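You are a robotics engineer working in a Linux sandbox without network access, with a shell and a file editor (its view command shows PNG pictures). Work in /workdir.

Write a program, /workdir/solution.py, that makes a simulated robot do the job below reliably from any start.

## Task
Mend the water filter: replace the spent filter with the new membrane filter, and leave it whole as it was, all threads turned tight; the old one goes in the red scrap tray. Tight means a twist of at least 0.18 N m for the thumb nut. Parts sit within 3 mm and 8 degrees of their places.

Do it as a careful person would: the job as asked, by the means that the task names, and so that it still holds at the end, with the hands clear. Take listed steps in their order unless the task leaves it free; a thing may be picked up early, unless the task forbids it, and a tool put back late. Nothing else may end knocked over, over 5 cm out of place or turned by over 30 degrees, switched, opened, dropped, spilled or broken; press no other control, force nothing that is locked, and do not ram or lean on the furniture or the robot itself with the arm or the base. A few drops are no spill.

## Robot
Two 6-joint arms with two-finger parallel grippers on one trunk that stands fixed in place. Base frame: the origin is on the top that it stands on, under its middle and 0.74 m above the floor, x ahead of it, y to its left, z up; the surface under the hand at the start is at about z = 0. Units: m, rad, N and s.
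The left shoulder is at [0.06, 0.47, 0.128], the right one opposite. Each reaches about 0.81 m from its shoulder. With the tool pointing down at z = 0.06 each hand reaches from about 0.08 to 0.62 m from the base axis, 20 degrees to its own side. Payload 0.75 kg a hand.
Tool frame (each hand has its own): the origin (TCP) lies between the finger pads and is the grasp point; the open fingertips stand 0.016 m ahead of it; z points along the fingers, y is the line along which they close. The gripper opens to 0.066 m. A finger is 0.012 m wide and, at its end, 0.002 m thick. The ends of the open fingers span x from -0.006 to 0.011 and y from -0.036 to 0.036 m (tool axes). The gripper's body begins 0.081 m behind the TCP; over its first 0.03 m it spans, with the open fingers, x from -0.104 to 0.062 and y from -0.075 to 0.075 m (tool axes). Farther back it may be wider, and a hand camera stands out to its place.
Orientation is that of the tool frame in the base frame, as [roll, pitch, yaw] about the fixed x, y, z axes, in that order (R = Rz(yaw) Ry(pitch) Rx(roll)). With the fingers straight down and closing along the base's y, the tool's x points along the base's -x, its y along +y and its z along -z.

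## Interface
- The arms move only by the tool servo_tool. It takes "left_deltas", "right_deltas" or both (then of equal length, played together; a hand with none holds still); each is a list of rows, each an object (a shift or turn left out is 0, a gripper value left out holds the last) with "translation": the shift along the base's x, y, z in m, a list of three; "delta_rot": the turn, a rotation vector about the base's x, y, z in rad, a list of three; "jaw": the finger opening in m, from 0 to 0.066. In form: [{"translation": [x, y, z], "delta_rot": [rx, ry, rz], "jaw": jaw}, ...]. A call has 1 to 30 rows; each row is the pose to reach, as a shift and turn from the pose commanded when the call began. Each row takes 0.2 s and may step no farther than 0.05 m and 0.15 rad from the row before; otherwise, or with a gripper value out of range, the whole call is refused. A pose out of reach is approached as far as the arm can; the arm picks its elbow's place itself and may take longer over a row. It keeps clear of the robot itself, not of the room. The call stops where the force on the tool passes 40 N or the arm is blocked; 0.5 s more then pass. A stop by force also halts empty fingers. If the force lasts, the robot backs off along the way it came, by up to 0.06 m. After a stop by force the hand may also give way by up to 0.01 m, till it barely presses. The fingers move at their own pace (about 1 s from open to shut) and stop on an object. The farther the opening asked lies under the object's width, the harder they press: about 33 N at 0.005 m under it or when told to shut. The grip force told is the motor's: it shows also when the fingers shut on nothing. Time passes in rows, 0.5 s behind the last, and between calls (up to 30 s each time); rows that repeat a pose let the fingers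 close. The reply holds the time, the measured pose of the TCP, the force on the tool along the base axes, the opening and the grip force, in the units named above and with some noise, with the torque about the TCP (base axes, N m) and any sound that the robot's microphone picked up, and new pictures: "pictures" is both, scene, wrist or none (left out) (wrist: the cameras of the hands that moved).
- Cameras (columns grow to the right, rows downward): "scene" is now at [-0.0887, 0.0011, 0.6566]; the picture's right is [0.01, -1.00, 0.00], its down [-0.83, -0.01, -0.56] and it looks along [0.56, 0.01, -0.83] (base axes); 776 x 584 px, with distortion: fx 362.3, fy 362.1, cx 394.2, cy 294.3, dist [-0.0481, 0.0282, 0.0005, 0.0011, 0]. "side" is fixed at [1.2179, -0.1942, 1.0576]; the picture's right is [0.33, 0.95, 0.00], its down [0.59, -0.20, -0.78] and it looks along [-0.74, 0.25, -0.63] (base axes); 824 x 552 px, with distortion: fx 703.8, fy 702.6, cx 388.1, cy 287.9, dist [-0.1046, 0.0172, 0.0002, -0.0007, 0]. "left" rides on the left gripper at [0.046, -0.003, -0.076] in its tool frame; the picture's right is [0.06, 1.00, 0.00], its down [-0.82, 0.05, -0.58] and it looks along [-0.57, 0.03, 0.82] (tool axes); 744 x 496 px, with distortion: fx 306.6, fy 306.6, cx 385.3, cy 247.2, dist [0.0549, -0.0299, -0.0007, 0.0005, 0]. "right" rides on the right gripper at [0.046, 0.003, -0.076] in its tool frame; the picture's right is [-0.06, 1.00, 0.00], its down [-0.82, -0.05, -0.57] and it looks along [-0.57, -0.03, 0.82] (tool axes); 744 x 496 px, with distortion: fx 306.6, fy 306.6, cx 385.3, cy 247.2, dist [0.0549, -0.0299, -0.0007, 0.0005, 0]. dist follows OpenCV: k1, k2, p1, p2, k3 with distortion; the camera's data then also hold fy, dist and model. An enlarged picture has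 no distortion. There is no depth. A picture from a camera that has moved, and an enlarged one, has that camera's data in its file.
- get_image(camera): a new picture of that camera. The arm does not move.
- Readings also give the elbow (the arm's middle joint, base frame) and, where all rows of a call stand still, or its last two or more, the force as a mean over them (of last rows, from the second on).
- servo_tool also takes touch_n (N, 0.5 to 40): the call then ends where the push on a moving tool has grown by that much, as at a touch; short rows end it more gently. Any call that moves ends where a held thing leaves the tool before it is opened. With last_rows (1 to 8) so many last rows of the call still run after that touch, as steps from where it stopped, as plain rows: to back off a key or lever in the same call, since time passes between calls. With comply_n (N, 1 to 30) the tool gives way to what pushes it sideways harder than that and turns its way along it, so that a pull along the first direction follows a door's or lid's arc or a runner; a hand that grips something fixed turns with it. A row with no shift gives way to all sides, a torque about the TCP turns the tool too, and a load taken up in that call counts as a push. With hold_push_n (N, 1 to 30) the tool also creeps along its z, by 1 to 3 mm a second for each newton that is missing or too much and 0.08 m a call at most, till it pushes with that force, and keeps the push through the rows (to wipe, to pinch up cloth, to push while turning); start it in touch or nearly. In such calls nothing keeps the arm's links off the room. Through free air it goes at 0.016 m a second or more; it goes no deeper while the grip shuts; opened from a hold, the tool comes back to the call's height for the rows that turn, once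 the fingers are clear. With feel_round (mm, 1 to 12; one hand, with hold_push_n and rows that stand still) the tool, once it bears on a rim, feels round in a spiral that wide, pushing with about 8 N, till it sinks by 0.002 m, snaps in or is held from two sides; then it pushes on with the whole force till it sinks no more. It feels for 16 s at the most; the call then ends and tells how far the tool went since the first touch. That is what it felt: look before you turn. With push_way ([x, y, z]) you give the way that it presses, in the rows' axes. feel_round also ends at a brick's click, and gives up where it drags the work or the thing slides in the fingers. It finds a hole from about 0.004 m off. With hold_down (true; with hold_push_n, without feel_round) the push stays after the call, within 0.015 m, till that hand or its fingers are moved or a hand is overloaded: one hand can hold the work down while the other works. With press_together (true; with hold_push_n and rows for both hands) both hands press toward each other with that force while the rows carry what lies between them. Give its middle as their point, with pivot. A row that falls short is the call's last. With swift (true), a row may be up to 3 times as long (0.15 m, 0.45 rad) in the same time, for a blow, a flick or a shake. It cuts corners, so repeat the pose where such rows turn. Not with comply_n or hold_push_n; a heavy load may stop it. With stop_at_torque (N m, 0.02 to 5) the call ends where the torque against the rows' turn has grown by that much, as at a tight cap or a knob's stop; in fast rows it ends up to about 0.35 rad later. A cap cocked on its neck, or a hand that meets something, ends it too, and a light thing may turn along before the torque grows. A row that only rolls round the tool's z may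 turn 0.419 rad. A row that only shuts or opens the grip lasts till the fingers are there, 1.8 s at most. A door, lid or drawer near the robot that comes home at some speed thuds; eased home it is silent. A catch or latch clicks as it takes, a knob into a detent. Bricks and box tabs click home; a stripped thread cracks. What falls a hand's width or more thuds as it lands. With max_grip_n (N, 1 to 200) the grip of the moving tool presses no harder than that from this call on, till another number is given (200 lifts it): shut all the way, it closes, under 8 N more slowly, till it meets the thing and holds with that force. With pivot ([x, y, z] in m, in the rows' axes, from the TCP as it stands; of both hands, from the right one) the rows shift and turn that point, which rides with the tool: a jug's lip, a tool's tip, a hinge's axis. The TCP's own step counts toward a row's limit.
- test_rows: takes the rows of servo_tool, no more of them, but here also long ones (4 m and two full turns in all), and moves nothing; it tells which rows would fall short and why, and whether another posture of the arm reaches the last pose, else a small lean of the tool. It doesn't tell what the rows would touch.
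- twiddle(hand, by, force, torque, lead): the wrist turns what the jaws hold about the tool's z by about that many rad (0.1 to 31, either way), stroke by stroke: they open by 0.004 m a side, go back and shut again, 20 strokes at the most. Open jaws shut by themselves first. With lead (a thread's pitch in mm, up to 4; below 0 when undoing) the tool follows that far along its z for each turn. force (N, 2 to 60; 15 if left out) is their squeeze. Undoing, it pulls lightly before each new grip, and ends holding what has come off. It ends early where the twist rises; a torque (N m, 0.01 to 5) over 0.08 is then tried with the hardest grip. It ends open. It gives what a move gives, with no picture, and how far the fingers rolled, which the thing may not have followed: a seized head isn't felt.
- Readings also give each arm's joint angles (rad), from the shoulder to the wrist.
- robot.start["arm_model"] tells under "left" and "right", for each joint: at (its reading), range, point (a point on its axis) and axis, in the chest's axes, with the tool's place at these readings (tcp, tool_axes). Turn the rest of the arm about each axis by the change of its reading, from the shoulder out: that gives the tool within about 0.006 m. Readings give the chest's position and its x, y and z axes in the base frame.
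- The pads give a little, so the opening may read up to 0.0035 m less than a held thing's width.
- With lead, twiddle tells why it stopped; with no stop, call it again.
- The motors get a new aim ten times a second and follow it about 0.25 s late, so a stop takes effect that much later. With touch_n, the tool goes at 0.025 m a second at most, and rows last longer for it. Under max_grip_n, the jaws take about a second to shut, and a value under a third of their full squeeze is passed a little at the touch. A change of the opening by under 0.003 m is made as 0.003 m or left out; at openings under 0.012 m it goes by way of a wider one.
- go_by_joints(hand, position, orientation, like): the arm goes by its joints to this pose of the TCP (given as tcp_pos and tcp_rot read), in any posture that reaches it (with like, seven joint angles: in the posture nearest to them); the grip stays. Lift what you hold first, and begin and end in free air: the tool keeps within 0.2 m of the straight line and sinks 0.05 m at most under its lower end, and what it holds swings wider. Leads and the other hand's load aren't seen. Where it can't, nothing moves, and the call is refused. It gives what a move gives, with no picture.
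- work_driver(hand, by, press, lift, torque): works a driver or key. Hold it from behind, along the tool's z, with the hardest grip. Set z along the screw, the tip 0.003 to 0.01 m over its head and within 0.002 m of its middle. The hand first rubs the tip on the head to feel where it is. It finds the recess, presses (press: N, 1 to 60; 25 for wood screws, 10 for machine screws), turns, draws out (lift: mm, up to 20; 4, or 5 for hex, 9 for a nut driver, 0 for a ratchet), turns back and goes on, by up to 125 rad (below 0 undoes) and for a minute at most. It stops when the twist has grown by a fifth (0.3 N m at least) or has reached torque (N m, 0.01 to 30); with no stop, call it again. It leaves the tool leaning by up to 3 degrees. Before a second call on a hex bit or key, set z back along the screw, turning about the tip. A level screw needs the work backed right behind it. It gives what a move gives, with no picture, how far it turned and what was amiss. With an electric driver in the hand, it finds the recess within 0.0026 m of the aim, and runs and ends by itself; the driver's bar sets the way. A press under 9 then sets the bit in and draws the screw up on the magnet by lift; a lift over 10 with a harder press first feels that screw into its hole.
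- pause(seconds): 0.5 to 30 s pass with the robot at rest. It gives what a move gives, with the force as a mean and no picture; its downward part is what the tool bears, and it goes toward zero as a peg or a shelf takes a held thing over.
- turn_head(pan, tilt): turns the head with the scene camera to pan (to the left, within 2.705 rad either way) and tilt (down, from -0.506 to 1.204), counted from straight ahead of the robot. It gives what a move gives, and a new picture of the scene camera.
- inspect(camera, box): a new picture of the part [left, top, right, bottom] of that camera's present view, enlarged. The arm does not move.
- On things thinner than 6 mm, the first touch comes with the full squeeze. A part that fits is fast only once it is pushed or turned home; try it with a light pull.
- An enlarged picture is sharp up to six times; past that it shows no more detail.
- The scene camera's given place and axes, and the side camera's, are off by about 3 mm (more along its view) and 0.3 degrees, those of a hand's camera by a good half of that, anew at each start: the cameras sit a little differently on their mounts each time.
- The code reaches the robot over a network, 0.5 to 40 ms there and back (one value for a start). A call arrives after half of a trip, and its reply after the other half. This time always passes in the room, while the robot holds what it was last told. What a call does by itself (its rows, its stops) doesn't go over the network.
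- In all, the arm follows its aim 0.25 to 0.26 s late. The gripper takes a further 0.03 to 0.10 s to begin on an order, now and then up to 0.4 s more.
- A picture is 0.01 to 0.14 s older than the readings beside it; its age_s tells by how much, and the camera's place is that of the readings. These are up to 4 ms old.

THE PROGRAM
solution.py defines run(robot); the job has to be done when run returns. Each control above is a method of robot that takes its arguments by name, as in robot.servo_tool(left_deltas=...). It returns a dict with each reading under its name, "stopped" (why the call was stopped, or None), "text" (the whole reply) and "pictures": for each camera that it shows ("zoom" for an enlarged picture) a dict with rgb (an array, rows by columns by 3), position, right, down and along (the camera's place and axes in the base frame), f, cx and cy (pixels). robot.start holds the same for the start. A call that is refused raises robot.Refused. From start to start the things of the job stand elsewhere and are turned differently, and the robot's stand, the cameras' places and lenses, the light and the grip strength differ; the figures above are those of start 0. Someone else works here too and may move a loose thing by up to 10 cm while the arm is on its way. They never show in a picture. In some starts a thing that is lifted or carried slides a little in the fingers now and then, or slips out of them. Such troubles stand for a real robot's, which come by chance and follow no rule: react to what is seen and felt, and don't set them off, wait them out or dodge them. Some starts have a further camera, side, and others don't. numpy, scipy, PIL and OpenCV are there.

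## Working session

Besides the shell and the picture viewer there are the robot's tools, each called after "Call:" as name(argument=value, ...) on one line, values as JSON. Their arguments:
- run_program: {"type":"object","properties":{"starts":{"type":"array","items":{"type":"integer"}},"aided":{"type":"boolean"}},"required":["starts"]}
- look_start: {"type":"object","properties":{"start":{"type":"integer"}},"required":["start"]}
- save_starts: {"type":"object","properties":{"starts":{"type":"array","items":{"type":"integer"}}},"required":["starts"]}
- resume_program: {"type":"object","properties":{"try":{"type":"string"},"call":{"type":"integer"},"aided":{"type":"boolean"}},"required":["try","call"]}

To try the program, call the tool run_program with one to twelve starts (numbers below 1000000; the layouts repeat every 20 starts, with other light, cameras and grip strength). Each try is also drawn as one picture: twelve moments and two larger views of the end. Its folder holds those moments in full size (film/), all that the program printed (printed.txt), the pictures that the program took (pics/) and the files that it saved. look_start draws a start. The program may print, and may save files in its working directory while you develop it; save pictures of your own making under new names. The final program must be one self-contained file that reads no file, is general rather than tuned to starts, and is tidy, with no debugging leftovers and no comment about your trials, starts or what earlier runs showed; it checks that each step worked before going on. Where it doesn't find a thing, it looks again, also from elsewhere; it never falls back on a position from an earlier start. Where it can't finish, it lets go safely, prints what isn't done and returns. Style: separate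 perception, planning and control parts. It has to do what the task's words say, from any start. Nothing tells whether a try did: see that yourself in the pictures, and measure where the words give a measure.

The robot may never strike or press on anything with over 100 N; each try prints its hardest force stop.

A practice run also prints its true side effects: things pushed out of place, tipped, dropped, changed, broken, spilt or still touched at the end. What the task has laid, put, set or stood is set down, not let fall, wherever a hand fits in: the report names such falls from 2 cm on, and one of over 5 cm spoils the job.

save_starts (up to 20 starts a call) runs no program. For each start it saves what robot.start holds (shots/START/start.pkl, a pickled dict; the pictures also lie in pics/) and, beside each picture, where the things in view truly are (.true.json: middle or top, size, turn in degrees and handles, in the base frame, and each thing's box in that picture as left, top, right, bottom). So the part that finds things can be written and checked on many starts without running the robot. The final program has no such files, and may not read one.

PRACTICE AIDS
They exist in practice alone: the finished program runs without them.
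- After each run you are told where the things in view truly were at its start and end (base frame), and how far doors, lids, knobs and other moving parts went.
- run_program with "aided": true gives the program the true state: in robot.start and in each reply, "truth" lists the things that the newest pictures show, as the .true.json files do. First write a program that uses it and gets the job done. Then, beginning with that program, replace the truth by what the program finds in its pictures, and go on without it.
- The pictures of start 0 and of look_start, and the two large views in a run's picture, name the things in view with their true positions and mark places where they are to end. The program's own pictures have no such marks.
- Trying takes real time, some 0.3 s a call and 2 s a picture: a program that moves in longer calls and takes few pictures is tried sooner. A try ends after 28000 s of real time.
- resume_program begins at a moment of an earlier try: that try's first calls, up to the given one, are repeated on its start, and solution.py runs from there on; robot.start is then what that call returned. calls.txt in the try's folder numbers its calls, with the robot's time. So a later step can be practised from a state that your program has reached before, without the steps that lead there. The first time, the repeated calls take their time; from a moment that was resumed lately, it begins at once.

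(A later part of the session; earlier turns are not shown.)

```bash
cd /workdir; cat src/c_vision.py
```

```text
# ======================================================================================
# Perception: pictures, and fitting the solids' outlines to them
# ======================================================================================

class View:
    """A picture with its lens. Points and rays are in the camera's frame."""

    def __init__(self, picture):
        self.rgb = np.ascontiguousarray(picture["rgb"]).astype(np.float32)
        self.size = np.array(self.rgb.shape[1::-1])
        self.focal = np.array([picture["f"], picture.get("fy") or picture["f"]], float)
        self.centre = np.array([picture["cx"], picture["cy"]], float) + PIXEL_ORIGIN
        self.bend = np.array(picture["dist"], float) if picture.get("dist") is not None else np.zeros(5)
        axes = np.array([picture["right"], picture["down"], picture["along"]], float).T
        self.told = pose(picture["position"], Rotation.from_matrix(axes).as_matrix())
        self.place = self.told.copy()
        self.gain = np.ones(3, np.float32)

    def distorted(self, flat):
        k1, k2, p1, p2, k3 = self.bend
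        x, y = flat[..., 0], flat[..., 1]
        r2 = np.minimum(x * x + y * y, 2.6)
        radial = 1 + r2 * (k1 + r2 * (k2 + r2 * k3))
        return np.stack([x * radial + 2 * p1 * x * y + p2 * (r2 + 2 * x * x),
                         y * radial + p1 * (r2 + 2 * y * y) + 2 * p2 * x * y], axis=-1)

    def project(self, points):
        flat = points[..., :2] / np.maximum(points[..., 2:], 1e-4)
        return self.distorted(flat) * self.focal + self.centre

    def rays(self, pixels):
        bent = (np.asarray(pixels, float) - self.centre) / self.focal
        flat = bent
        for _ in range(6 if self.bend.any() else 0):
            flat = flat + bent - self.distorted(flat)
        return unit(np.concatenate([flat, np.ones_like(flat[..., :1])], axis=-1))

    def pixels_of(self, world_points):
        return self.project(apply(inverse(self.place), world_points))

    def point_at(self, pixel, height):
        ray = self.rays(pixel) @ self.place[:3, :3].T
        return self.place[:3, 3] + ray * ((height - self.place[2, 3]) / ray[..., 2:])

    def contains(self, pixels, margin=3):
        return np.all((pixels > margin) & (pixels < self.size - 1 - margin), axis=-1)

    def colours(self, pixels):
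        grid = np.ascontiguousarray(pixels, np.float32).reshape(len(pixels), -1, 2)
        found = cv2.remap(self.rgb, grid, None, cv2.INTER_LINEAR, borderMode=cv2.BORDER_REPLICATE)
        return found.reshape(pixels.shape[:-1] + (3,))


def colour_features(rgb):
    """Redness, blueness and brightness, all on a log scale."""
    logs = np.log(np.asarray(rgb, np.float32) + 12)
    return np.stack([logs[..., 0] - logs[..., 1], logs[..., 2] - logs[..., 1], logs.max(-1)], axis=-1)


def likeness(features, material):
    """From 0 to 1: how well colours suit a material (an index, or one index for each colour)."""
    red, blue, red_spread, blue_spread, darkest, brightest = np.moveaxis(MATERIAL_TABLE[material], -1, 0)
    outside = np.maximum(np.maximum(darkest - features[..., 2], features[..., 2] - brightest), 0)
    return np.exp(-0.5 * (((features[..., 0] - red) / red_spread) ** 2
                          + ((features[..., 1] - blue) / blue_spread) ** 2 + (outside / 0.18) ** 2))


def cast(view, bodies, rays):
    """For each ray: the distance to the first solid, its material and the number of its body."""
    depth = np.full(len(rays), np.inf)
    material = np.full(len(rays), MATERIAL["unknown"])
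    owner = np.full(len(rays), -1)
    for number, body in enumerate(bodies):
        camera = inverse(body.place) @ view.place
        eye, local = camera[:3, 3], rays @ camera[:3, :3].T
        for solid in body.solids:
            offset = solid.middle - eye
            near = np.flatnonzero(offset @ offset - np.maximum(local @ offset, 0) ** 2 <= solid.radius ** 2)
            if len(near):
                reach = solid.hit(eye, local[near])
                closer = reach < depth[near]
                near = near[closer]
                depth[near], material[near], owner[near] = reach[closer], MATERIAL[solid.material], number
    return depth, material, owner


class Outline:
    """The points of the bodies' edges that a view shows with another material on either side."""

    def __init__(self, view, bodies, spacing=4.0):
        points, steps, owners, solids = [], [], [], []
        for number, body in enumerate(bodies):
            eye = apply(inverse(body.place), view.place[:3, 3])
            for index, solid in enumerate(body.solids):
                local, step = solid.edges(eye)
                points.append(local)
                steps.append(step)
                owners.append(np.full(len(local), number))
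                solids.append(np.full(len(local), index))
        self.view, self.bodies = view, bodies
        self.points, self.owner, self.solid = np.vstack(points), np.concatenate(owners), np.concatenate(solids)
        seen = self.in_camera()
        pixels = view.project(seen)
        along = view.project(self.in_camera(self.points + np.vstack(steps))) - pixels
        length = norm(along) * (view.contains(pixels) & (seen[:, 2] > 0.4 * norm(seen)))
        keep = np.flatnonzero(np.diff(np.floor(np.cumsum(length) / spacing), prepend=0) > 0)
        normal = unit(along[keep]) @ np.array([[0, 1], [-1, 0]])
        probes = pixels[keep, None] + normal[:, None] * np.array([-2.4, -0.6, 0, 0.6, 2.4])[:, None]
        depth, material, _ = (a.reshape(-1, 5) for a in cast(view, bodies, view.rays(probes.reshape(-1, 2))))
        clear = ((depth[:, 2] > norm(seen[keep]) - 0.6 * MM) & (material[:, 1] != material[:, 3])
                 & (material[:, 0] == material[:, 1]) & (material[:, 3] == material[:, 4])
                 & np.all(material != MATERIAL["hidden"], axis=1))
        self.index = keep = keep[clear]
        self.points, self.owner, self.solid = self.points[keep], self.owner[keep], self.solid[keep]
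        self.pixels, self.normal, self.sides = pixels[keep], normal[clear], material[clear][:, [0, 4]]

    def in_camera(self, points=None):
        points = self.points if points is None else points
        frames = np.array([inverse(self.view.place) @ body.place for body in self.bodies])[self.owner]
        return np.einsum("nij,nj->ni", frames[:, :3, :3], points) + frames[:, :3, 3]

    def offsets(self):
        """How far each point has moved along its normal since the outline was made, in pixels."""
        return np.sum((self.view.project(self.in_camera()) - self.pixels) * self.normal, axis=1)

    def search(self, reach, keep=3):
        """Finds the likeliest steps of colour across each edge, within so many pixels."""
        pad = 5
        half = int(2 * reach) + pad
        across = np.arange(-half, half + 1) * 0.5
        line = self.pixels[:, None] + self.normal[:, None] * across[:, None]
        aside = self.normal[:, None, ::-1] * (1, -1)
        profile = sum(self.view.colours(line + k * aside) for k in (-1, 0, 1)) / 3
        slope = norm(profile[:, pad + 1:-pad + 3] + profile[:, pad:-pad + 2]
                     - profile[:, pad - 2:-pad] - profile[:, pad - 3:-pad - 1]) / 2
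        before, middle, after = slope[:, :-2], slope[:, 1:-1], slope[:, 2:]
        features = colour_features(profile * self.view.gain)
        suits = (np.sqrt(likeness(features[:, 1:-2 * pad + 1], self.sides[:, :1]) + 0.002)
                 * np.sqrt(likeness(features[:, 2 * pad - 1:-1], self.sides[:, 1:]) + 0.002))
        score = suits * middle ** 2 / (middle ** 2 + 18 ** 2)
        score *= (middle >= before) & (middle > after) & self.view.contains(line[:, pad:-pad], 1)
        where = across[pad:-pad] + 0.25 * (before - after) / np.minimum(before - 2 * middle + after, -1e-6)
        best = np.argsort(-score, axis=1)[:, :keep]
        self.found, self.score = np.take_along_axis(where, best, 1), np.take_along_axis(score, best, 1)

    def match(self, blur):
        """For each point the miss to its likeliest step, in pixels, and how sure that is (0 to 1)."""
        miss = self.found - self.offsets()[:, None]
        weight = self.score / (1 + (miss / (2 * blur)) ** 2) ** 2
        best = np.argmax(weight, axis=1)[:, None]
        return np.take_along_axis(miss, best, 1)[:, 0], np.take_along_axis(weight, best, 1)[:, 0]

    def gradients(self):
        """The points in the world, and the change of their offsets with a shift of them."""
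        seen = self.in_camera()
        base = self.view.project(seen)
        slopes = [np.sum((self.view.project(seen + 1e-5 * axis) - base) * self.normal, axis=1) / 1e-5
                  for axis in np.eye(3)]
        return apply(self.view.place, seen), np.array(slopes).T @ self.view.place[:3, :3].T


class Freedom:
    """Views and bodies that may move as one, about a frame, by about 'spread' along and about its axes."""

    def __init__(self, members, frame, spread):
        self.members = members
        self.frame = frame.copy()
        self.spread = np.array(spread, float)
        self.moved = np.zeros(6)
        self.doubt = self.spread.copy()

    def move(self, step):
        after = tidied(self.frame @ pose(step[:3], turn(step[3:])))
        for member in self.members:
            member.place = tidied(after @ inverse(self.frame) @ member.place)
        self.frame = after
        self.moved += step

    def columns(self, outline, points, slopes):
        sign = np.array([body in self.members for body in outline.bodies], float)[outline.owner]
        sign -= outline.view in self.members
        axes = self.frame[:3, :3]
        return sign[:, None] * np.c_[slopes @ axes, np.cross(points - self.frame[:3, 3], slopes) @ axes]


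def fit(sights, freedoms, reaches=(12, 4)):
    """Moves the freedoms till the outlines lie on the edges of the pictures; sights are (view, bodies)."""
    spread = np.concatenate([freedom.spread for freedom in freedoms])
    outlines = []
    for reach in reaches:
        outlines = [Outline(view, bodies, 4.0 if reach < 6 else 6.0) for view, bodies in sights]
        outlines = [outline for outline in outlines if len(outline.points)]
        for outline in outlines:
            outline.search(reach)
        for blur in np.geomspace(reach / 2, max(reach / 10, 0.4), 6):
            moved = np.concatenate([freedom.moved for freedom in freedoms])
            matrix, pull = np.eye(len(spread)), -moved / np.maximum(spread, 1e-12)
            for outline in outlines:
                miss, weight = outline.match(blur)
                points, slopes = outline.gradients()
                rows = np.hstack([freedom.columns(outline, points, slopes) for freedom in freedoms]) * spread
                weighted = rows.T * weight / (3 * blur) ** 2
                matrix += weighted @ rows
                pull += weighted @ miss
            cover = np.linalg.inv(matrix)
            step, doubt = cover @ pull * spread, np.sqrt(np.diag(cover)) * spread
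            for number, freedom in enumerate(freedoms):
                freedom.move(step[6 * number:6 * number + 6])
                freedom.doubt = doubt[6 * number:6 * number + 6]
    return outlines


def agreement(outlines, bodies):
    """The share of the bodies' outline that lies on fitting edges, and the number of such points."""
    hits = [np.zeros(0, bool)]
    for outline in outlines:
        miss, weight = outline.match(0.8)
        mine = np.array([body in bodies for body in outline.bodies])[outline.owner]
        hits.append(((np.abs(miss) < 1.2) & (weight > 0.1))[mine])
    hits = np.concatenate(hits)
    return (float(hits.mean()) if len(hits) else 0.0), int(hits.sum())


def coarse_turn(view, bodies, reach):
    """Turns the view, by up to so many radians, till the colours lie where the bodies put them."""
    grid = np.stack(np.meshgrid(np.arange(6, view.size[0], 12.0), np.arange(6, view.size[1], 12.0)), -1)
    rays = view.rays(grid.reshape(-1, 2))
    _, material, _ = cast(view, bodies, rays)
    known = material > MATERIAL["hidden"]
    rays, material = rays[known], material[known]
    small = cv2.resize(view.rgb, None, fx=0.25, fy=0.25, interpolation=cv2.INTER_AREA)
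    features = colour_features(small * view.gain)
    maps = np.array([likeness(features, m) for m in range(len(MATERIALS))])
    maps = (maps + 0.03) / (maps.mean(axis=(1, 2), keepdims=True) + 0.03)
    maps = np.log(maps) * (likeness(features, MATERIAL["black"]) < 0.5)
    maps = np.pad(maps, ((0, 0), (1, 1), (1, 1)))
    best, span = np.zeros(3), reach
    while span > 0.25 * DEG:
        steps = np.linspace(-span, span, 7)
        trials = best + np.stack(np.meshgrid(steps, steps, steps), -1).reshape(-1, 3)
        cells = view.project(rays @ Rotation.from_rotvec(trials).as_matrix()) / 4 + 1.125
        columns = np.clip(cells[..., 0].astype(int), 0, maps.shape[2] - 1)
        rows = np.clip(cells[..., 1].astype(int), 0, maps.shape[1] - 1)
        best, span = trials[np.argmax(maps[material, rows, columns].sum(axis=1))], span * 0.4
    view.place = view.place @ pose(rotation=turn(best))
```

```bash
cd /workdir; cat src/d_arm.py src/z_rec.py
```

```text
# ======================================================================================
# Control: the soft arms. Their readings are corrected by what the hand cameras show
# ======================================================================================

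JOINTS = [0, 1, 3, 4, 5, 6]
STIFFNESS = np.array([45.0, 125.0, 225.0, 10.0, 37.0, 10.0])
FRICTION_LAG = np.array([2.0, 16.0, 8.0, 2.0, 3.0, 4.0]) * 1e-3
WIDE_OPEN = 0.066


class Trouble(Exception):
    """A step that did not work."""


class Chain:
    """The joints of one arm, with what is wrong in them: joint zeros, link lengths and a local rest."""

    SPREAD = np.r_[[3 * DEG] * 6, [5 * MM] * 3, [1.5 * MM] * 9, [0.7 * MM] * 3, [0.15 * DEG] * 3]
    LOCAL = slice(18, 24)

    def __init__(self, model, chest):
        self.zero = np.array(model["at"])[JOINTS]
        self.limits = np.array(model["range"])[JOINTS]
        self.points = apply(chest, np.array(model["point"])[JOINTS])
        self.axes = unit(np.array(model["axis"])[JOINTS]) @ chest[:3, :3].T
        self.tool = chest @ pose(model["tcp"], Rotation.from_matrix(np.array(model["tool_axes"]).T).as_matrix())
        self.errors = np.zeros(len(self.SPREAD))
        self.cover = np.diag(self.SPREAD ** 2)

    def forward(self, joints, true=True):
        """The tool's pose, and how it changes with each error (the first six: with each joint)."""
        errors = self.errors if true else np.zeros_like(self.errors)
        rotation, shift = np.eye(3), errors[6:9].copy()
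        points, axes, links = [], [], [rotation]
        for number, angle in enumerate(joints + errors[:6] - self.zero):
            points.append(rotation @ self.points[number] + shift)
            axes.append(rotation @ self.axes[number])
            rotation = rotation @ turn(self.axes[number] * angle)
            shift = points[-1] - rotation @ self.points[number]
            if number in (1, 2, 5):
                shift = shift + rotation @ errors[6 + 3 * len(links):9 + 3 * len(links)]
                links.append(rotation)
        tool = pose(shift, rotation) @ self.tool
        axes = np.array(axes)
        slopes = np.hstack([np.vstack([np.cross(axes, tool[:3, 3] - points).T, axes.T]),
                            np.vstack([np.hstack(links), np.zeros((3, 12))]), np.eye(6)])
        return nudged(tool, errors[self.LOCAL]), slopes

    def solve(self, goal, joints, true=True):
        """The joint angles near the given ones that put the tool at the goal, or None."""
        for _ in range(40):
            tool, slopes = self.forward(joints, true)
            miss, slopes = difference(goal, tool), slopes[:, :6]
            if norm(miss) < 2e-6:
                return joints
            step = np.linalg.solve(slopes.T @ slopes + 1e-6 * np.eye(6), slopes.T @ miss)
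            joints = joints + step * min(1.0, 0.35 / np.abs(step).max())
        return None

    def within_limits(self, joints, margin=0.03):
        return bool(np.all((joints > self.limits[:, 0] + margin) & (joints < self.limits[:, 1] - margin)))

    def travel(self, joints_moved):
        """The local rest is forgotten as the arm leaves the place where it was seen."""
        keep = np.ones(len(self.errors))
        keep[self.LOCAL] = np.exp(-0.03 - 1.5 * norm(joints_moved[:5]) - 0.4 * abs(joints_moved[5]))
        self.errors = self.errors * keep
        self.cover = self.cover * np.outer(keep, keep) + np.diag((1 - keep ** 2) * self.SPREAD ** 2)

    def doubt(self, joints):
        """How far the tool may be from where it is believed: metres and radians."""
        slopes = self.forward(joints)[1]
        variance = np.diag(slopes @ self.cover @ slopes.T)
        return np.sqrt(variance[:3].max()), np.sqrt(variance[3:].max())

    def learn(self, joints, seen, cover):
        """Takes in that the tool was seen at this pose (an iterated Kalman step)."""
        before = self.errors
        for _ in range(3):
            tool, slopes = self.forward(joints)
            gain = self.cover @ slopes.T @ np.linalg.inv(slopes @ self.cover @ slopes.T + cover)
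            self.errors = before + gain @ (difference(seen, tool) + slopes @ (self.errors - before))
        self.cover = self.cover - gain @ slopes @ self.cover
        self.cover = (self.cover + self.cover.T) / 2


class Arm:
    """Moves one hand. All poses are true ones; the friction's lag and wanted forces are fed forward."""

    def __init__(self, robot, side):
        self.robot, self.side = robot, side
        self.sign = 1 if side == "left" else -1
        chest = pose(robot.start["chest position"], np.array(robot.start["chest axes"]).T)
        self.chain = Chain(robot.start["arm_model"][side], chest)
        self.joints = np.array(robot.start[f"{side}_joint angles"])[JOINTS]
        self.lag = np.zeros(6)
        self.read(robot.start)
        self.told_mount = inverse(self.chain.forward(self.joints, true=False)[0]) @ View(robot.start["pictures"][side]).told

    def read(self, reply):
        value = lambda name: np.array(reply[f"{self.side}_{name}"], float)
        told = pose(value("tcp_pos"), Rotation.from_euler("xyz", value("tcp_rot")).as_matrix())
        self.take(told, value("joint angles")[JOINTS], 0.05)
        self.force, self.torque = value("force"), value("torque")
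        self.width, self.squeeze = float(value("grip_width")), float(value("gripper_force"))
        return reply

    def take(self, told, joints, trust):
        """Sets the joint angles from a told pose; the angles given count as much as 'trust' says."""
        tool, slopes = self.chain.forward(joints, true=False)
        weights = np.r_[1, 1, 1, 0.15, 0.15, 0.15]
        slopes = slopes[:, :6] * weights[:, None]
        miss = difference(told, tool) * weights
        joints = joints + np.linalg.solve(slopes.T @ slopes + trust ** 2 * np.eye(6), slopes.T @ miss)
        self.lag = self.lag - (joints - self.joints)
        self.chain.travel(joints - self.joints)
        self.joints = joints

    def picture(self):
        view = View(self.robot.get_image(camera=self.side)["pictures"][self.side])
        self.take(view.told @ inverse(self.told_mount), self.joints, 0.005)
        return view

    @property
    def pose(self):
        return self.chain.forward(self.joints)[0]

    def posture(self, goal):
        """Joint angles for a goal, with the wrist rolled the short way unless its range forbids it."""
        joints = self.joints
        start = self.pose
        for share in (0.25, 0.5, 0.75, 1.0):
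            step = difference(goal, start) * share
            joints = self.chain.solve(nudged(start, step), joints) if joints is not None else None
        if joints is None:
            return None
        joints = np.r_[joints[:5], (joints[5] + np.pi) % (2 * np.pi) - np.pi]
        return joints if self.chain.within_limits(joints) else None

    def plan(self, goal, speed):
        """Joint angles, one set for each row, that take the tool along a straight line to the goal."""
        last = self.posture(goal)
        if last is None:
            raise Trouble(f"the {self.side} hand cannot reach {goal[:3, 3].round(3)}")
        start = self.pose
        swing = max(abs(last[5] - self.joints[5]), norm(difference(goal, start)[3:]))
        count = int(np.ceil(max(norm(goal[:3, 3] - start[:3, 3]) / (0.2 * speed), swing / 0.11, 1)))
        path = []
        for share in np.arange(1, count) / count:
            guess = self.joints + share * (last - self.joints)
            between = pose(start[:3, 3] + share * (goal[:3, 3] - start[:3, 3]), self.chain.forward(guess)[0][:3, :3])
            found = self.chain.solve(between, guess)
            path.append(guess if found is None else found)
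        return path + [last]

    def play(self, aims, jaw=None, **options):
        """Sends joint aims, told from the joints as they stand, to the motors as rows."""
        base = self.chain.forward(self.joints + self.lag, true=False)[0]
        steps, last = [], base
        for aim in aims:
            tool = self.chain.forward(aim, true=False)[0]
            step = difference(tool, last)
            count = int(np.ceil(max(norm(step[:3]) / 0.045, norm(step[3:]) / 0.14, 1e-9)))
            steps += [nudged(last, step * (k + 1) / count) for k in range(count)]
            last = tool
        self.lag = aims[-1] - self.joints
        for first in range(0, len(steps), 20):
            rows = [difference(tool, base) for tool in steps[first:first + 20]]
            rows = [{"translation": row[:3].tolist(), "delta_rot": row[3:].tolist()} for row in rows]
            if jaw is not None:
                rows[0]["jaw"] = float(jaw)
            reply = self.read(self.robot.servo_tool(**{f"{self.side}_deltas": rows}, **options))
            base = steps[first + len(rows) - 1]
            if reply["stopped"]:
                self.lag = np.zeros(6)
                break
        return reply

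    def follow(self, path, jaw=None, **options):
        """Runs through joint angles, each aim led by the lag of the joints that move."""
        lag = self.lag = np.clip(self.lag, -FRICTION_LAG, FRICTION_LAG)
        aims, reached = [], self.joints
        for joints in path:
            moving = np.abs(joints - reached) > 0.2 * FRICTION_LAG + 2e-4
            reached = np.where(moving, joints, reached)
            lag = np.where(moving, np.sign(joints - (aims[-1] - lag if aims else self.joints)) * FRICTION_LAG, lag)
            aims.append(reached + lag)
        return self.play(aims, jaw, **options)

    def move(self, goal, speed=0.15, jaw=None, **options):
        return self.follow(self.plan(goal, speed), jaw, **options)

    def settle(self, goal, point=(0, 0, 0), tolerance=0.4 * MM, tries=5):
        """Small corrections, mostly by the smooth joints, till a point of the tool is where the goal has it."""
        goal = goal @ pose(point)
        scale = np.r_[tolerance, tolerance, 3 * tolerance, [20 * tolerance] * 2, 10 * tolerance]
        for _ in range(tries):
            tool, slopes = self.chain.forward(self.joints)
            slopes = slopes[:, :6].copy()
            slopes[:3] += np.cross(slopes[3:].T, tool[:3, :3] @ point).T
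            miss = difference(goal, tool @ pose(point)) / scale
            if norm(miss[:2]) < 1 and np.abs(miss[2:]).max() < 1.3:
                return True
            choices = []
            for used in ([0, 3, 4, 5], [0, 2, 3, 4, 5], [0, 1, 3, 4, 5], [0, 1, 2, 3, 4, 5]):
                columns = slopes[:, used] / scale[:, None]
                step = np.zeros(6)
                step[used] = np.linalg.solve(columns.T @ columns + np.eye(len(used)) / 0.03 ** 2, columns.T @ miss)
                choices.append((norm(miss - columns @ step[used]) ** 2 + 1.2 * len(used), step))
            step = min(choices, key=lambda choice: choice[0])[1]
            self.lag = np.clip(self.lag, -FRICTION_LAG, FRICTION_LAG)
            lead = np.where(np.abs(step) > 4e-4, np.sign(step) * FRICTION_LAG * 0.8, 0)
            self.play([self.joints + step + lead])
        return False

    def grip(self, width, **options):
        row = {"jaw": float(np.clip(width, 0, WIDE_OPEN))}
        return self.read(self.robot.servo_tool(**{f"{self.side}_deltas": [row]}, **options))

    def strain(self, force):
        """The lag of the joints at which the tool presses on something with this force."""
        slopes = self.chain.forward(self.joints)[1][:3, :6]
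        return slopes.T @ np.asarray(force, float) / STIFFNESS


def pointing_down(heading, lean=0.0):
    """A tool rotation. At heading 0 the camera looks ahead; lean tips the fingers the way that it looks."""
    return turn(EZ * heading) @ turn(-EY * lean) @ np.diag([-1.0, 1.0, -1.0])


import pickle, time, os
class Rec:
    def __init__(s, robot):
        s._r=robot; s.start=robot.start; s.Refused=robot.Refused; s.log=[]; s.n=0; s.tag=''; s.t0=time.time()
        s._keep('start',{},robot.start)
    def _keep(s,name,kw,r):
        q={k:v for k,v in r.items() if k!='pictures'}
        q['pictures']={c:{k:(v if k!='rgb' else cv2.imencode('.png',v)[1]) for k,v in p.items()} for c,p in (r.get('pictures') or {}).items()}
        with open('log.pkl','ab') as f: pickle.dump((s.n,s.tag,name,kw,q),f)
        s.last=r; s.clock=r.get('clock',getattr(s,'clock',0))
    def __getattr__(s,name):
        def call(**kw):
            r=getattr(s._r,name)(**kw); s.n+=1
            s._keep(name,kw,r)
            extra=[l for l in r['text'].split('\n') if not l.startswith(('left_','right_','clock','chest','head pan','left joints','right joints'))]
            if name not in('inspect','get_image') and (extra or r['stopped']): print('   #%d %s:'%(s.n,name),r['stopped'],extra)
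            return r
        return call
def fmt(v,k=1e3): return '['+' '.join('%.1f'%(x*k) for x in np.ravel(v))+']'
def fpose(e): return fmt(e[:3])+fmt(e[3:],1/DEG)
```

```bash
cd /workdir; cat src/x_exp1.py dev.py mock.py build.sh mont.py
```

```text
def assembled(rack):
    K=pose(rack)
    B=[Body('kit',kit_solids(),K.copy()),Body('ring',ring_solids(),K.copy())]
    for i,m in enumerate(['white','blue','brown','green']):
        B.append(Body('f%d'%i,filter_solids(m),K@pose((0,(1.5-i)*d('pitch'),d('fil_z')))))
    B.append(Body('bar',bar_solids(),K@pose((0,0,d('bar_z')))))
    for s in(-1,1):
        B.append(Body('nut%d'%s,nut_solids(),K@pose((0,s*d('stud_y'),d('nut_z')))))
        B.append(Body('link%d'%s,link_solids(),K@pose((0,s*d('pitch'),d('link_z')))))
    B.append(Body('tray',tray_solids(),K@pose((d('board_at'),d('tray_at'),d('board_z')))))
    return B
def fingers(jaw):
    out=[]
    for s in(-1,1):
        c=[(0.009,0,0.020),(-0.006,0,0.020),(0.009,.002,0.020),(-0.006,.002,0.020),(-0.017,0,-0.055),(0.02,0.01,-0.03),(0.025,0.05,-0.05),(-0.02,0.04,-0.08),(-0.02,0,-0.08)]
        out.append(Hull([(x,s*(jaw/2+y),z) for x,y,z in c],'hidden',False))
    return out
def look(arm,B,first=False,learn=True):
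    v=arm.picture(); M=arm.told_mount
    T=arm.pose; v.place=T@M; hand=Body('hand',fingers(arm.width),T.copy())
    if first: coarse_turn(v,B+[hand],7*DEG); hand.place=v.place@inverse(M)
    F=Freedom([v,hand],hand.place,[.01]*3+[.03]*3)
    o=fit([(v,B+[hand])],[F],(24,12,6,3) if first else (10,5,3))
    print('  look',arm.robot.n,'innov',fpose(difference(hand.place,T)),'%.2f %d'%agreement(o,B),'at',fmt(hand.place[:3,3]),fmt(hand.place[:3,2],1/DEG))
    if learn: arm.chain.learn(arm.joints,hand.place,np.diag(np.r_[[.25*MM]*3,[.05*DEG]*3]**2))
def show(arm,tag,goal=None):
    print(tag,'#%d t=%.0f'%(arm.robot.n,arm.robot.clock),fmt(arm.pose[:3,3]) if goal is None else fpose(difference(arm.pose,goal)),'lag',fmt(arm.lag),'F',arm.force,'T',arm.torque,'w',arm.width,arm.squeeze)
def truth(robot,*names):
    print('   truth',[(t['name'],t['centre'],t['yaw'],t['tilt']) for t in robot.last['truth'] if t['name'] in names])
def run(robot):
    robot=Rec(robot)
    c=[t for t in robot.start['truth'] if t['name']=='filter rack'][0]['centre']
    K=np.array([c[0],c[1],0]); B=assembled(K)
    L,R=Arm(robot,'left'),Arm(robot,'right')
    L.move(pose(K+(-0.05,0.25,0.28),pointing_down(0)))
    look(R,B,True)
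    a=R
    G=pose(K+(0,-0.15,0.24),pointing_down(0)); a.move(G); show(a,'move',G); look(a,B,True)
    G=pose(K+(0,-0.063,0.225),pointing_down(90*DEG)); a.move(G); show(a,'move',G); look(a,B)
    print(a.settle(G)); show(a,'settle',G); look(a,B)
    G=pose(K+(0,-0.063,0.181),pointing_down(90*DEG)); a.move(G,0.06,jaw=0.045); show(a,'move',G)
    print(a.settle(G)); show(a,'settle',G); look(a,B)
    print(a.settle(G)); show(a,'settle',G)
    a.grip(0); show(a,'grip',G); look(a,B,learn=False)
    q0=a.joints.copy(); a.lag=np.clip(a.lag,-FRICTION_LAG,FRICTION_LAG)
    up=a.posture(shifted(a.pose,EZ*0.01))-q0
    for F in range(5,60,5):
        r=a.play([q0+np.sign(up)*FRICTION_LAG*(np.abs(up)>0.004)+a.strain(EZ*F)]); show(a,'pull %d'%F,G)
        if r['stopped'] or a.pose[2,3]-G[2,3]>0.012: break
    B=[b for b in B if b.name!='link-1']
    look(a,B); truth(robot,'pipe link','filter rack','spent filter')
    G=pose(K+(0,-0.063,0.225),pointing_down(90*DEG)); a.move(G); show(a,'move',G); look(a,B)
    robot.inspect(camera='scene',box=[330,200,490,320]); truth(robot,'pipe link')
    G=pose(K+(-0.125,-0.2,0.225),pointing_down(90*DEG)); a.move(G); show(a,'move',G)
    G=pose(K+(-0.125,-0.2,0.045),pointing_down(90*DEG)); a.move(G); show(a,'move',G); look(a,B)
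    G=pose(K+(-0.125,-0.2,0.030),pointing_down(90*DEG)); a.move(G,0.03); show(a,'move',G)
    a.grip(0.04)
    G=pose(K+(-0.125,-0.2,0.225),pointing_down(90*DEG)); a.move(G); show(a,'move',G)
    G=pose(K+(0,-0.15,0.21),pointing_down(90*DEG)); a.move(G); show(a,'move',G); look(a,B)
    G=pose(K+(0,-0.15,0.177),pointing_down(90*DEG)); a.move(G,0.06); show(a,'move',G)
    print(a.settle(G)); show(a,'settle',G); look(a,B); print(a.settle(G)); show(a,'settle',G)
    for k in range(3):
        r=a.read(robot.twiddle(hand='right',by=-12,force=30,lead=-1.5)); show(a,'twiddle',G); print(r['text'])
        look(a,B,learn=False); truth(robot,'thumb nut')
        if a.width<0.032: break
    print('real',time.time()-robot.t0)
import pickle, json, glob, time, sys
import numpy as np, cv2
from PIL import Image
np.set_printoptions(precision=2,suppress=True,linewidth=200)
for f in ('a_geom','b_kit','c_vision'): exec(open(f'/workdir/src/{f}.py').read())
def loadpic(base):
    base=base.replace('.png','')
    p=json.load(open(base+'.json')); p['rgb']=np.array(Image.open(base+'.png').convert('RGB')); return p
def assembled(rack=(0.32,-0.005,0)):
    K=pose(rack)
    B=[Body('kit',kit_solids(),K.copy()),Body('ring',ring_solids(),K.copy())]
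    for i,m in enumerate(['white','blue','brown','green']):
        B.append(Body('f%d'%i,filter_solids(m),K@pose((0,(1.5-i)*d('pitch'),d('fil_z')))))
    B.append(Body('new',filter_solids('yellow'),K@pose((d('board_at'),d('ring_y'),d('board_z')))))
    B.append(Body('bar',bar_solids(),K@pose((0,0,d('bar_z')))))
    for s in(-1,1):
        B.append(Body('nut%d'%s,nut_solids(),K@pose((0,s*d('stud_y'),d('nut_z')))))
        B.append(Body('link%d'%s,link_solids(),K@pose((0,s*d('pitch'),d('link_z')))))
    B.append(Body('tray',tray_solids(),K@pose((d('board_at'),d('tray_at'),d('board_z')))))
    return B
def draw(view,bodies,out=None,scale=2,crop=None,alledges=False,outline=None):
    im=view.rgb.astype(np.uint8)
    x0,y0,x1,y1=crop or (0,0,*view.size)
    im=cv2.resize(im[y0:y1,x0:x1],None,fx=scale,fy=scale,interpolation=cv2.INTER_CUBIC)
    def dot(p,c,r=1):
        q=((np.array(p)-(x0,y0)+0.5)*scale-0.5)
        if np.all(np.abs(q)<1e4): cv2.circle(im,tuple(int(round(v*16)) for v in q),int(r*16),c,-1,cv2.LINE_AA,4)
    if alledges:
        for b in bodies:
            eye=apply(inverse(b.place),view.place[:3,3])
            for s in b.solids:
                P=apply(inverse(view.place)@b.place,s.edges(eye)[0][::alledges])
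                P=P[P[:,2]>0.4*norm(P)]
                if not len(P): continue
                dep,_,_=cast(view,bodies,unit(P))
                for p in view.project(P[dep>norm(P)-0.0006]): dot(p,(255,0,255),0.6)
    else:
        o=outline
        if o is None: o=Outline(view,bodies); o.search(4)
        miss,w=o.match(0.8); off=o.offsets()
        for p,n,m,ww,f in zip(o.pixels,o.normal,miss,w,off):
            dot(p+n*f,(0,255,0) if abs(m)<0.5 and ww>0.1 else (255,255,0) if abs(m)<1.2 and ww>0.1 else (255,0,255),0.9)
    if out: Image.fromarray(im).save(out)
    return im
def tile(ims,cols,out):
    h=max(i.shape[0] for i in ims);w=max(i.shape[1] for i in ims)
    W=np.zeros((h*((len(ims)+cols-1)//cols),w*cols,3),np.uint8)
    for k,i in enumerate(ims): W[h*(k//cols):h*(k//cols)+i.shape[0],w*(k%cols):w*(k%cols)+i.shape[1]]=i
    Image.fromarray(W).save(out)
exec(open('/workdir/src/d_arm.py').read())
def loadlog(run):
    out=[]
    with open(glob.glob(f'/workdir/runs/{run}*/log.pkl')[0],'rb') as f:
        while True:
            try: out.append(pickle.load(f))
            except EOFError: return out
def pic(r,cam=None):
    p=dict(r['pictures'][cam] if cam else list(r['pictures'].values())[0]); p['rgb']=cv2.imdecode(p['rgb'],1); return p
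def tool(r,h): return pose(r[h+'_tcp_pos'],Rotation.from_euler('xyz',r[h+'_tcp_rot']).as_matrix())
def fmt(v,k=1e3): return '['+' '.join('%.1f'%(x*k) for x in np.ravel(v))+']'
def fpose(e): return fmt(e[:3])+fmt(e[3:],1/DEG)
"""A kinematic stand-in robot: catches crashes before a real run. Pictures are flat grey."""
import pickle, sys, os, runpy, json, numpy as np
from scipy.spatial.transform import Rotation as Rot
from kin0 import *
class Mock:
    class Refused(Exception): pass
    def __init__(s,start):
        s.start=pickle.load(open(f'/workdir/shots/{start}/start.pkl','rb'))
        s.truth=s.start['truth']=json.load(open(f'/workdir/shots/{start}/pics/000_scene.true.json'))['things']
        s.K={h:Kin(s.start['arm_model'][h],np.array(s.start['chest position'])) for h in('left','right')}
        s.q={h:s.K[h].q0.copy() for h in s.K}; s.w={h:.066 for h in s.K}; s.t=0
        s.M={}
        for h in s.K:
            p=s.start['pictures'][h]; s.M[h]=np.linalg.inv(s.K[h].fk(s.q[h]))@TT(p['position'],np.array([p['right'],p['down'],p['along']]).T)
    def reply(s):
        r=dict(stopped=None,text='',clock=s.t,pictures={},truth=s.truth)
        for h in s.K:
            T=s.K[h].fk(s.q[h]); q=np.zeros(7); q[IDX]=s.q[h]
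            r.update({h+'_tcp_pos':list(T[:3,3]),h+'_tcp_rot':list(Rot.from_matrix(T[:3,:3]).as_euler('xyz')),h+'_force':[0,0,0],h+'_torque':[0,0,0],h+'_grip_width':s.w[h],h+'_gripper_force':0.,h+'_joint angles':list(q)})
        return r
    def servo_tool(s,**kw):
        for h in s.K:
            rows=kw.get(h+'_deltas')
            if not rows: continue
            assert len(rows)<=30
            T0=s.K[h].fk(s.q[h]); P=T0
            for row in rows:
                T=TT(T0[:3,3]+row.get('translation',[0,0,0]),Rot.from_rotvec(row.get('delta_rot',[0,0,0])).as_matrix()@T0[:3,:3])
                assert np.linalg.norm(T[:3,3]-P[:3,3])<=.05 and Rot.from_matrix(T[:3,:3]@P[:3,:3].T).magnitude()<=.15
                s.q[h]=s.K[h].ik(T,s.q[h]); P=T; s.w[h]=row.get('jaw',s.w[h]); s.t+=.2
        s.t+=.5
        return s.reply()
    def pic(s,camera):
        p=dict(s.start['pictures'][camera]); p['rgb']=p['rgb']*0+128
        if camera in s.K:
            T=s.K[camera].fk(s.q[camera])@s.M[camera]; p.update(position=T[:3,3],right=T[:3,0],down=T[:3,1],along=T[:3,2])
        return p
    def get_image(s,camera): return dict(stopped=None,text='',pictures={camera:s.pic(camera)},truth=s.truth)
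    def inspect(s,camera,box): return dict(stopped=None,text='',pictures={'zoom':s.pic(camera)},truth=s.truth)
    def twiddle(s,**kw): return s.reply()
    def pause(s,**kw): return s.reply()
if __name__=='__main__':
    os.makedirs('/tmp/mock',exist_ok=True); os.chdir('/tmp/mock')
    if os.path.exists('log.pkl'): os.remove('log.pkl')
    runpy.run_path('/workdir/solution.py')['run'](Mock(int(sys.argv[1])))
#!/bin/bash
cd /workdir/src; cat a_geom.py b_kit.py c_vision.py d_arm.py "$@" > ../solution.py; python3 -m py_compile ../solution.py
import sys
from PIL import Image, ImageDraw
def mont(out, files, cols=2, scale=1.0):
    ims=[Image.open(f).convert('RGB') for f in files]
    ims=[im.resize((int(im.width*scale),int(im.height*scale)),Image.LANCZOS) for im in ims]
    w=max(i.width for i in ims);h=max(i.height for i in ims)
    rows=(len(ims)+cols-1)//cols
    W=Image.new('RGB',(w*cols,h*rows))
    for i,im in enumerate(ims):
        ImageDraw.Draw(im).text((3,3),files[i].split('/')[-1],fill=(255,0,255))
        W.paste(im,(w*(i%cols),h*(i//cols)))
    W.save(out)
if __name__=='__main__':
    mont(sys.argv[1],sys.argv[4:],int(sys.argv[2]),float(sys.argv[3]))
```

```bash
cd /workdir; for s in 0 1 4; do echo "== $s"; cut -c1-260 runs/005_start$s/printed.txt | grep -v "^left_\|^right_\|^clock\|^chest\|^head pan" | tail -n 32; done; ls runs/005_start1 runs/005_start1/film
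```

```text
== 0
settle #24 t=20 [-0.3 0.3 0.8][0.2 -0.2 0.1] lag [-2.8 0.3 -0.2 2.1 3.3 0.2] F [6.  9.8 2.3] T [ 0.15 -0.02 -0.01] w 0.045 0.0
grip #25 t=21 [-0.4 -1.5 1.1][-0.1 0.2 0.0] lag [0.1 1.0 -0.4 0.0 -4.3 2.3] F [0.3 1.1 0.3] T [ 0.09 -0.04 -0.03] w 0.01 33.1
  look 26 innov [0.2 -0.1 -0.1][0.0 0.0 0.0] 0.90 410 at [320.1 -69.8 181.8] [-0.3 -0.2 -57.3]
   #27 servo_tool: None ['heard: pop']
pull 5 #27 t=22 [-0.3 -0.5 6.4][0.3 0.1 -0.0] lag [-0.8 -16.2 -1.2 -1.3 -4.4 -0.8] F [-1.8 -3.3 -7.8] T [ 0.2 -0.2  0. ] w 0.01 33.0
pull 10 #28 t=23 [-0.6 -1.0 16.2][1.4 -0.7 -0.0] lag [-1.3 -15.4 -7.3 0.3 -1.6 -1.3] F [ 0.3 -0.7 -6.9] T [ 0.15 -0.04  0.02] w 0.01 33.4
  look 29 innov [0.3 -0.2 -0.1][-0.1 0.1 0.1] 0.80 336 at [320.0 -69.3 197.0] [0.5 1.3 -57.3]
   truth [('pipe link', [0.32, 0.058, 0.175], -90.0, 0), ('pipe link', [0.32, -0.067, 0.19], -90.0, 2), ('spent filter', [0.32, -0.037, 0.098], -90.0, 0), ('filter rack', [0.32, -0.005, 0.093], -90.0, 0)]
move #30 t=24 [-0.3 0.5 4.8][0.5 -0.6 0.0] lag [-0.4 22.5 -2.2 1.5 3.2 2.8] F [-10.1 -16.9  -8.8] T [ 0.17 -0.05  0.06] w 0.01 33.0
  look 31 innov [0.0 0.2 0.1][0.1 -0.1 0.1] 0.75 339 at [320.2 -68.0 230.0] [0.5 0.5 -57.3]
   truth [('pipe link', [0.32, 0.058, 0.175], -90.0, 0), ('pipe link', [0.32, -0.066, 0.223], -90.0, 1)]
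move #33 t=26 [-0.2 0.8 9.0][0.5 -0.5 -0.3] lag [-2.3 -8.9 31.1 5.6 -20.1 -4.0] F [ 5.1 10.   4.4] T [-0.19  0.15  0.03] w 0.01 33.3
move #34 t=28 [-3.0 -4.4 0.8][0.0 0.0 0.0] lag [-3.8 33.4 -10.5 0.7 -1.4 -4.2] F [0.4 2.7 5.1] T [-0.24  0.03  0.02] w 0.01 33.2
  look 35 innov [0.5 -2.5 -0.1][0.1 -0.2 -0.1] 0.95 133 at [193.0 -212.6 45.5] [0.1 0.1 -57.3]
move #36 t=29 [-1.1 -3.2 3.3][0.1 -0.2 -0.0] lag [2.4 35.2 -18.8 1.4 -8.1 2.3] F [ -2.7 -11.6  20.4] T [-0.3   0.12  0.  ] w 0.01 32.5
move #38 t=32 [1.3 2.7 -3.5][-0.2 0.5 0.2] lag [5.0 -29.7 -5.9 -6.4 8.9 8.3] F [-0.9  0.1 -6.7] T [ 0.2  -0.12 -0.03] w 0.04 0.0
move #39 t=34 [-3.8 -1.7 -2.5][-0.1 -0.0 -0.0] lag [-7.2 28.2 -32.9 -0.8 15.2 -10.0] F [ -8.3 -11.3  -6.3] T [ 0.2  -0.17 -0.04] w 0.04 0.0
  look 40 innov [-0.3 0.3 0.3][0.1 0.1 -0.0] 0.90 719 at [316.3 -156.8 207.5] [-0.2 -0.1 -57.3]
move #41 t=35 [1.4 0.5 1.8][-0.1 0.3 -0.0] lag [1.2 9.6 23.0 -4.6 -16.0 -0.7] F [0.8 1.2 5.1] T [-0.21  0.2  -0.07] w 0.04 0.1
False
settle #46 t=38 [-0.7 -0.8 -0.4][-0.2 0.3 -0.0] lag [0.6 -0.4 0.6 0.1 -8.7 -3.1] F [ 0.6 -0.8  0.3] T [ 0.18 -0.23  0.  ] w 0.04 0.0
  look 47 innov [0.0 -0.1 -0.3][0.0 0.0 -0.0] 0.86 716 at [319.9 -156.4 176.3] [-0.4 -0.3 -57.3]
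False
settle #52 t=42 [0.7 0.9 -0.8][0.3 -0.2 0.3] lag [-0.2 0.2 -0.6 0.2 8.8 2.3] F [4.5 5.2 2.8] T [ 0.26 -0.12 -0.01] w 0.04 0.1
   #53 twiddle: the grip shut on nothing ['fingers rolled: -0.105', 'strokes: 1', 'stopped: the grip shut on nothing']
twiddle #53 t=58 [0.0 -0.8 0.7][-0.3 0.2 6.5] lag [0.7 -1.3 6.2 0.9 -8.2 111.1] F [-2.  -1.6 -0.4] T [ 0.06 -0.26  0.01] w 0.028 33.9
fingers rolled: -0.105
strokes: 1
stopped: the grip shut on nothing
  look 54 innov [0.0 0.0 -0.3][0.0 0.0 0.0] 0.88 602 at [320.4 -156.2 177.6] [-0.3 -0.4 -57.3]
   truth [('thumb nut', [0.32, 0.145, 0.166], -90.0, 0), ('thumb nut', [0.32, -0.155, 0.166], -96.0, 0)]
real 241.92345786094666
== 1
move #28 t=23 [0.3 0.4 7.6][0.4 -0.4 -0.2] lag [0.6 -11.1 28.6 1.4 -14.2 -0.2] F [ 3.9 10.7  2.6] T [ 0.4  -0.04  0.05] w 0.0102 32.6
move #29 t=25 [-1.3 -6.9 1.2][-0.6 -0.1 -0.4] lag [-1.3 33.9 -8.4 7.1 -13.7 -13.0] F [0.8 2.  6.1] T [-0.31  0.06  0.01] w 0.0102 33.4
  look 30 innov [-2.3 0.6 -0.2][0.1 -0.1 0.4] 0.91 126 at [141.0 -211.6 45.9] [0.1 -0.5 -57.3]
move #31 t=26 [-1.4 -0.5 1.9][-0.0 0.2 0.2] lag [-4.7 22.7 -9.1 -1.2 -10.7 -1.3] F [-2.4 -1.9 18. ] T [-0.43  0.05 -0.05] w 0.0102 33.0
move #33 t=29 [-1.1 -0.4 -2.8][-0.0 -0.0 0.4] lag [-2.4 -13.6 -19.9 -0.9 12.5 9.0] F [-0.3  0.  -7. ] T [ 0.33 -0.01  0.04] w 0.0403 0.1
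move #34 t=30 [0.2 -0.2 -3.2][-0.5 0.2 -0.1] lag [-3.0 9.6 -10.6 1.7 2.9 -5.8] F [ -7.1 -10.1  -6.6] T [ 0.32 -0.18  0.  ] w 0.0403 0.0
  look 35 innov [-0.1 -0.3 -0.4][-0.0 0.2 0.0] 0.91 721 at [270.5 -155.6 206.7] [-0.5 -0.5 -57.3]
move #36 t=32 [-0.7 -0.4 1.2][-0.4 0.0 -0.1] lag [-0.2 5.3 13.3 1.2 -13.5 -1.4] F [0.8 2.3 6.2] T [-0.27  0.25  0.02] w 0.0403 0.1
True
settle #40 t=35 [-0.0 -0.1 -0.2][-0.2 0.0 -0.2] lag [0.7 -0.2 -0.6 0.4 0.2 -1.1] F [2.2 3.7 3.8] T [0.01 0.09 0.  ] w 0.0403 0.1
  look 41 innov [-0.1 0.1 -0.0][-0.0 -0.0 -0.0] 0.88 728 at [269.6 -155.6 177.0] [-0.1 -0.2 -57.3]
True
settle #43 t=36 [-0.3 -0.3 -0.5][-0.2 0.1 -0.1] lag [-1.9 -0.5 0.0 1.9 -4.5 -1.9] F [0.  0.  2.8] T [ 0.06  0.09 -0.01] w 0.0403 0.1
   #44 twiddle: None ['fingers rolled: -12.008', 'strokes: 6']
twiddle #44 t=107 [-1.7 0.8 2.0][-0.4 0.2 -29.8] lag [-4.7 0.5 7.0 0.2 -17.7 -523.4] F [ 0.1 -1.1 -0.5] T [0.11 0.01 0.  ] w 0.0657 0.0
fingers rolled: -12.008
strokes: 6
  look 45 innov [-0.2 -1.2 -0.5][0.4 -0.0 0.2] 0.76 688 at [268.0 -155.7 178.6] [-0.3 0.1 -57.3]
   truth [('thumb nut', [0.27, 0.145, 0.166], -90.0, 0), ('thumb nut', [0.27, -0.155, 0.168], -126.0, 0)]
   #46 twiddle: None ['fingers rolled: -12.008', 'strokes: 5']
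twiddle #46 t=159 [1.2 -1.8 4.3][-0.3 0.4 115.6] lag [-7.3 3.2 10.9 4.5 -20.1 2012.2] F [-0.6 -0.1 -0.1] T [0.01 0.03 0.01] w 0.0446 0.0
fingers rolled: -12.008
strokes: 5
  look 47 innov [-0.4 0.9 0.0][-0.1 -0.1 0.0] 0.75 540 at [271.0 -156.3 181.5] [-0.0 -0.7 -57.3]
   truth [('thumb nut', [0.27, 0.145, 0.166], -90.0, 0), ('thumb nut', [0.27, -0.155, 0.171], -162.0, 0)]
   #48 twiddle: None ['fingers rolled: -12.008', 'strokes: 5']
twiddle #48 t=225 [0.1 -1.9 7.2][-0.3 0.1 81.8] lag [-7.1 5.1 18.1 4.5 -27.9 1422.3] F [ 0.7 -1.  -0.8] T [ 0.04 -0.01  0.06] w 0.066 0.1
fingers rolled: -12.008
strokes: 5
  look 49 innov [-0.1 0.7 -0.1][-0.1 0.0 0.1] 0.73 686 at [270.2 -156.9 184.2] [-0.1 -0.5 -57.3]
   truth [('thumb nut', [0.27, 0.145, 0.166], -90.0, 0), ('thumb nut', [0.27, -0.155, 0.173], 160.0, 0)]
real 1036.228502035141
== 4
  look 36 innov [-0.4 0.1 0.0][-0.1 -0.0 0.1] 0.91 124 at [189.5 -259.3 48.2] [-0.4 -0.9 -57.3]
move #37 t=29 [-3.4 -3.7 1.4][-0.1 0.2 0.7] lag [-4.1 32.2 -3.8 -0.9 -11.9 7.9] F [-8.9 -9.8 32.9] T [-0.43  0.26  0.13] w 0.0105 32.6
move #39 t=32 [2.3 -1.6 -8.0][-0.2 0.0 -0.1] lag [8.3 -18.2 -32.9 -0.3 27.0 13.1] F [ 1.7  0.3 -8.8] T [ 0.26 -0.08  0.01] w 0.0395 0.0
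move #40 t=34 [-2.4 1.2 -2.4][-0.2 0.5 -0.0] lag [-6.7 12.2 -11.2 -2.0 0.6 -8.9] F [-9.3 -9.6 -6.1] T [ 0.18 -0.25 -0.02] w 0.0395 0.0
  look 41 innov [-0.1 -0.1 -0.0][0.1 0.1 -0.0] 0.91 718 at [318.0 -203.8 207.8] [-0.7 -0.0 -57.3]
move #42 t=35 [0.0 -1.4 1.3][-0.2 0.3 0.2] lag [1.2 15.5 12.8 -3.1 -14.1 2.5] F [2.3 2.2 5.1] T [-0.19  0.23  0.05] w 0.0395 0.1
True
settle #45 t=37 [0.3 -0.3 1.3][0.1 0.1 -0.1] lag [3.6 0.5 -0.3 -3.4 -2.1 -3.2] F [2.4 2.2 1.8] T [-0.2   0.31 -0.09] w 0.0395 0.1
  look 46 innov [-0.2 0.2 -0.1][0.0 0.0 -0.1] 0.90 742 at [320.6 -205.0 178.3] [-0.0 0.2 -57.3]
False
settle #51 t=41 [0.1 0.2 -0.4][-0.1 -0.2 -0.0] lag [-1.1 -0.1 0.2 3.0 3.0 -0.6] F [ 1.1 -0.3 -2. ] T [ 0.29 -0.17  0.03] w 0.0395 0.1
   #52 twiddle: None ['fingers rolled: -8.221', 'strokes: 6']
twiddle #52 t=108 [-3.0 -0.8 0.8][-0.5 -0.0 107.3] lag [-7.1 4.6 -1.7 5.7 1.8 1866.1] F [-3.7 -3.9 -3.7] T [ 0.24 -0.2   0.05] w 0.0658 0.0
fingers rolled: -8.221
strokes: 6
  look 53 innov [0.1 0.5 0.2][-0.2 0.2 0.0] 0.75 571 at [317.6 -205.4 178.2] [0.1 -0.4 -57.3]
   truth [('thumb nut', [0.32, 0.095, 0.166], -90.0, 0), ('thumb nut', [0.32, -0.205, 0.167], 17.0, 0)]
   #54 twiddle: the force on the tool changed by as much as was asked; the commanded pose is now the measured one ['stopped: the force on the tool changed by as much as was asked; the commanded pose is now the measured one', 'fingers rolled: -6.283', 'strokes:
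twiddle #54 t=180 [1.3 0.4 33.4][-0.1 -0.4 -72.5] lag [-3.6 7.1 104.3 3.3 -109.8 -1268.1] F [-5.2 -6.2 -6.7] T [ 0.3  -0.19  0.04] w 0.0658 0.0
stopped: the force on the tool changed by as much as was asked; the commanded pose is now the measured one
fingers rolled: -6.283
strokes: 4
  look 55 innov [-0.6 0.2 -1.0][-0.1 -0.4 0.0] 0.62 447 at [320.7 -204.4 209.6] [0.8 -0.4 -57.3]
   truth [('thumb nut', [0.32, 0.095, 0.166], -90.0, 0), ('thumb nut', [0.319, -0.205, 0.169], 17.0, 0)]
   #56 twiddle: the jaws are shut, and hold nothing ['fingers rolled: 0.0', 'strokes: 0', 'stopped: the jaws are shut, and hold nothing']
twiddle #56 t=183 [1.5 0.5 33.9][-0.1 -0.4 -72.6] lag [-3.3 6.6 106.4 3.2 -111.2 -1269.6] F [-1.8  0.4 -2.8] T [ 0.11 -0.01  0.  ] w 0.0 24.0
fingers rolled: 0.0
strokes: 0
stopped: the jaws are shut, and hold nothing
  look 57 innov [-0.5 0.2 -0.8][-0.0 -0.4 -0.0] 0.60 370 at [321.0 -204.4 210.3] [0.8 -0.3 -57.3]
   truth [('thumb nut', [0.32, 0.095, 0.166], -90.0, 0), ('thumb nut', [0.319, -0.205, 0.169], 17.0, 0)]
real 819.1659398078918
runs/005_start1:
calls.txt
film
film.png
log.pkl
pics
printed.txt
solution.py

runs/005_start1/film:
00_0s.png
01_7s.png
02_13s.png
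03_18s.png
04_25s.png
05_30s.png
06_30s.png
07_36s.png
08_107s.png
09_159s.png
10_225s.png
11_225s.png
```

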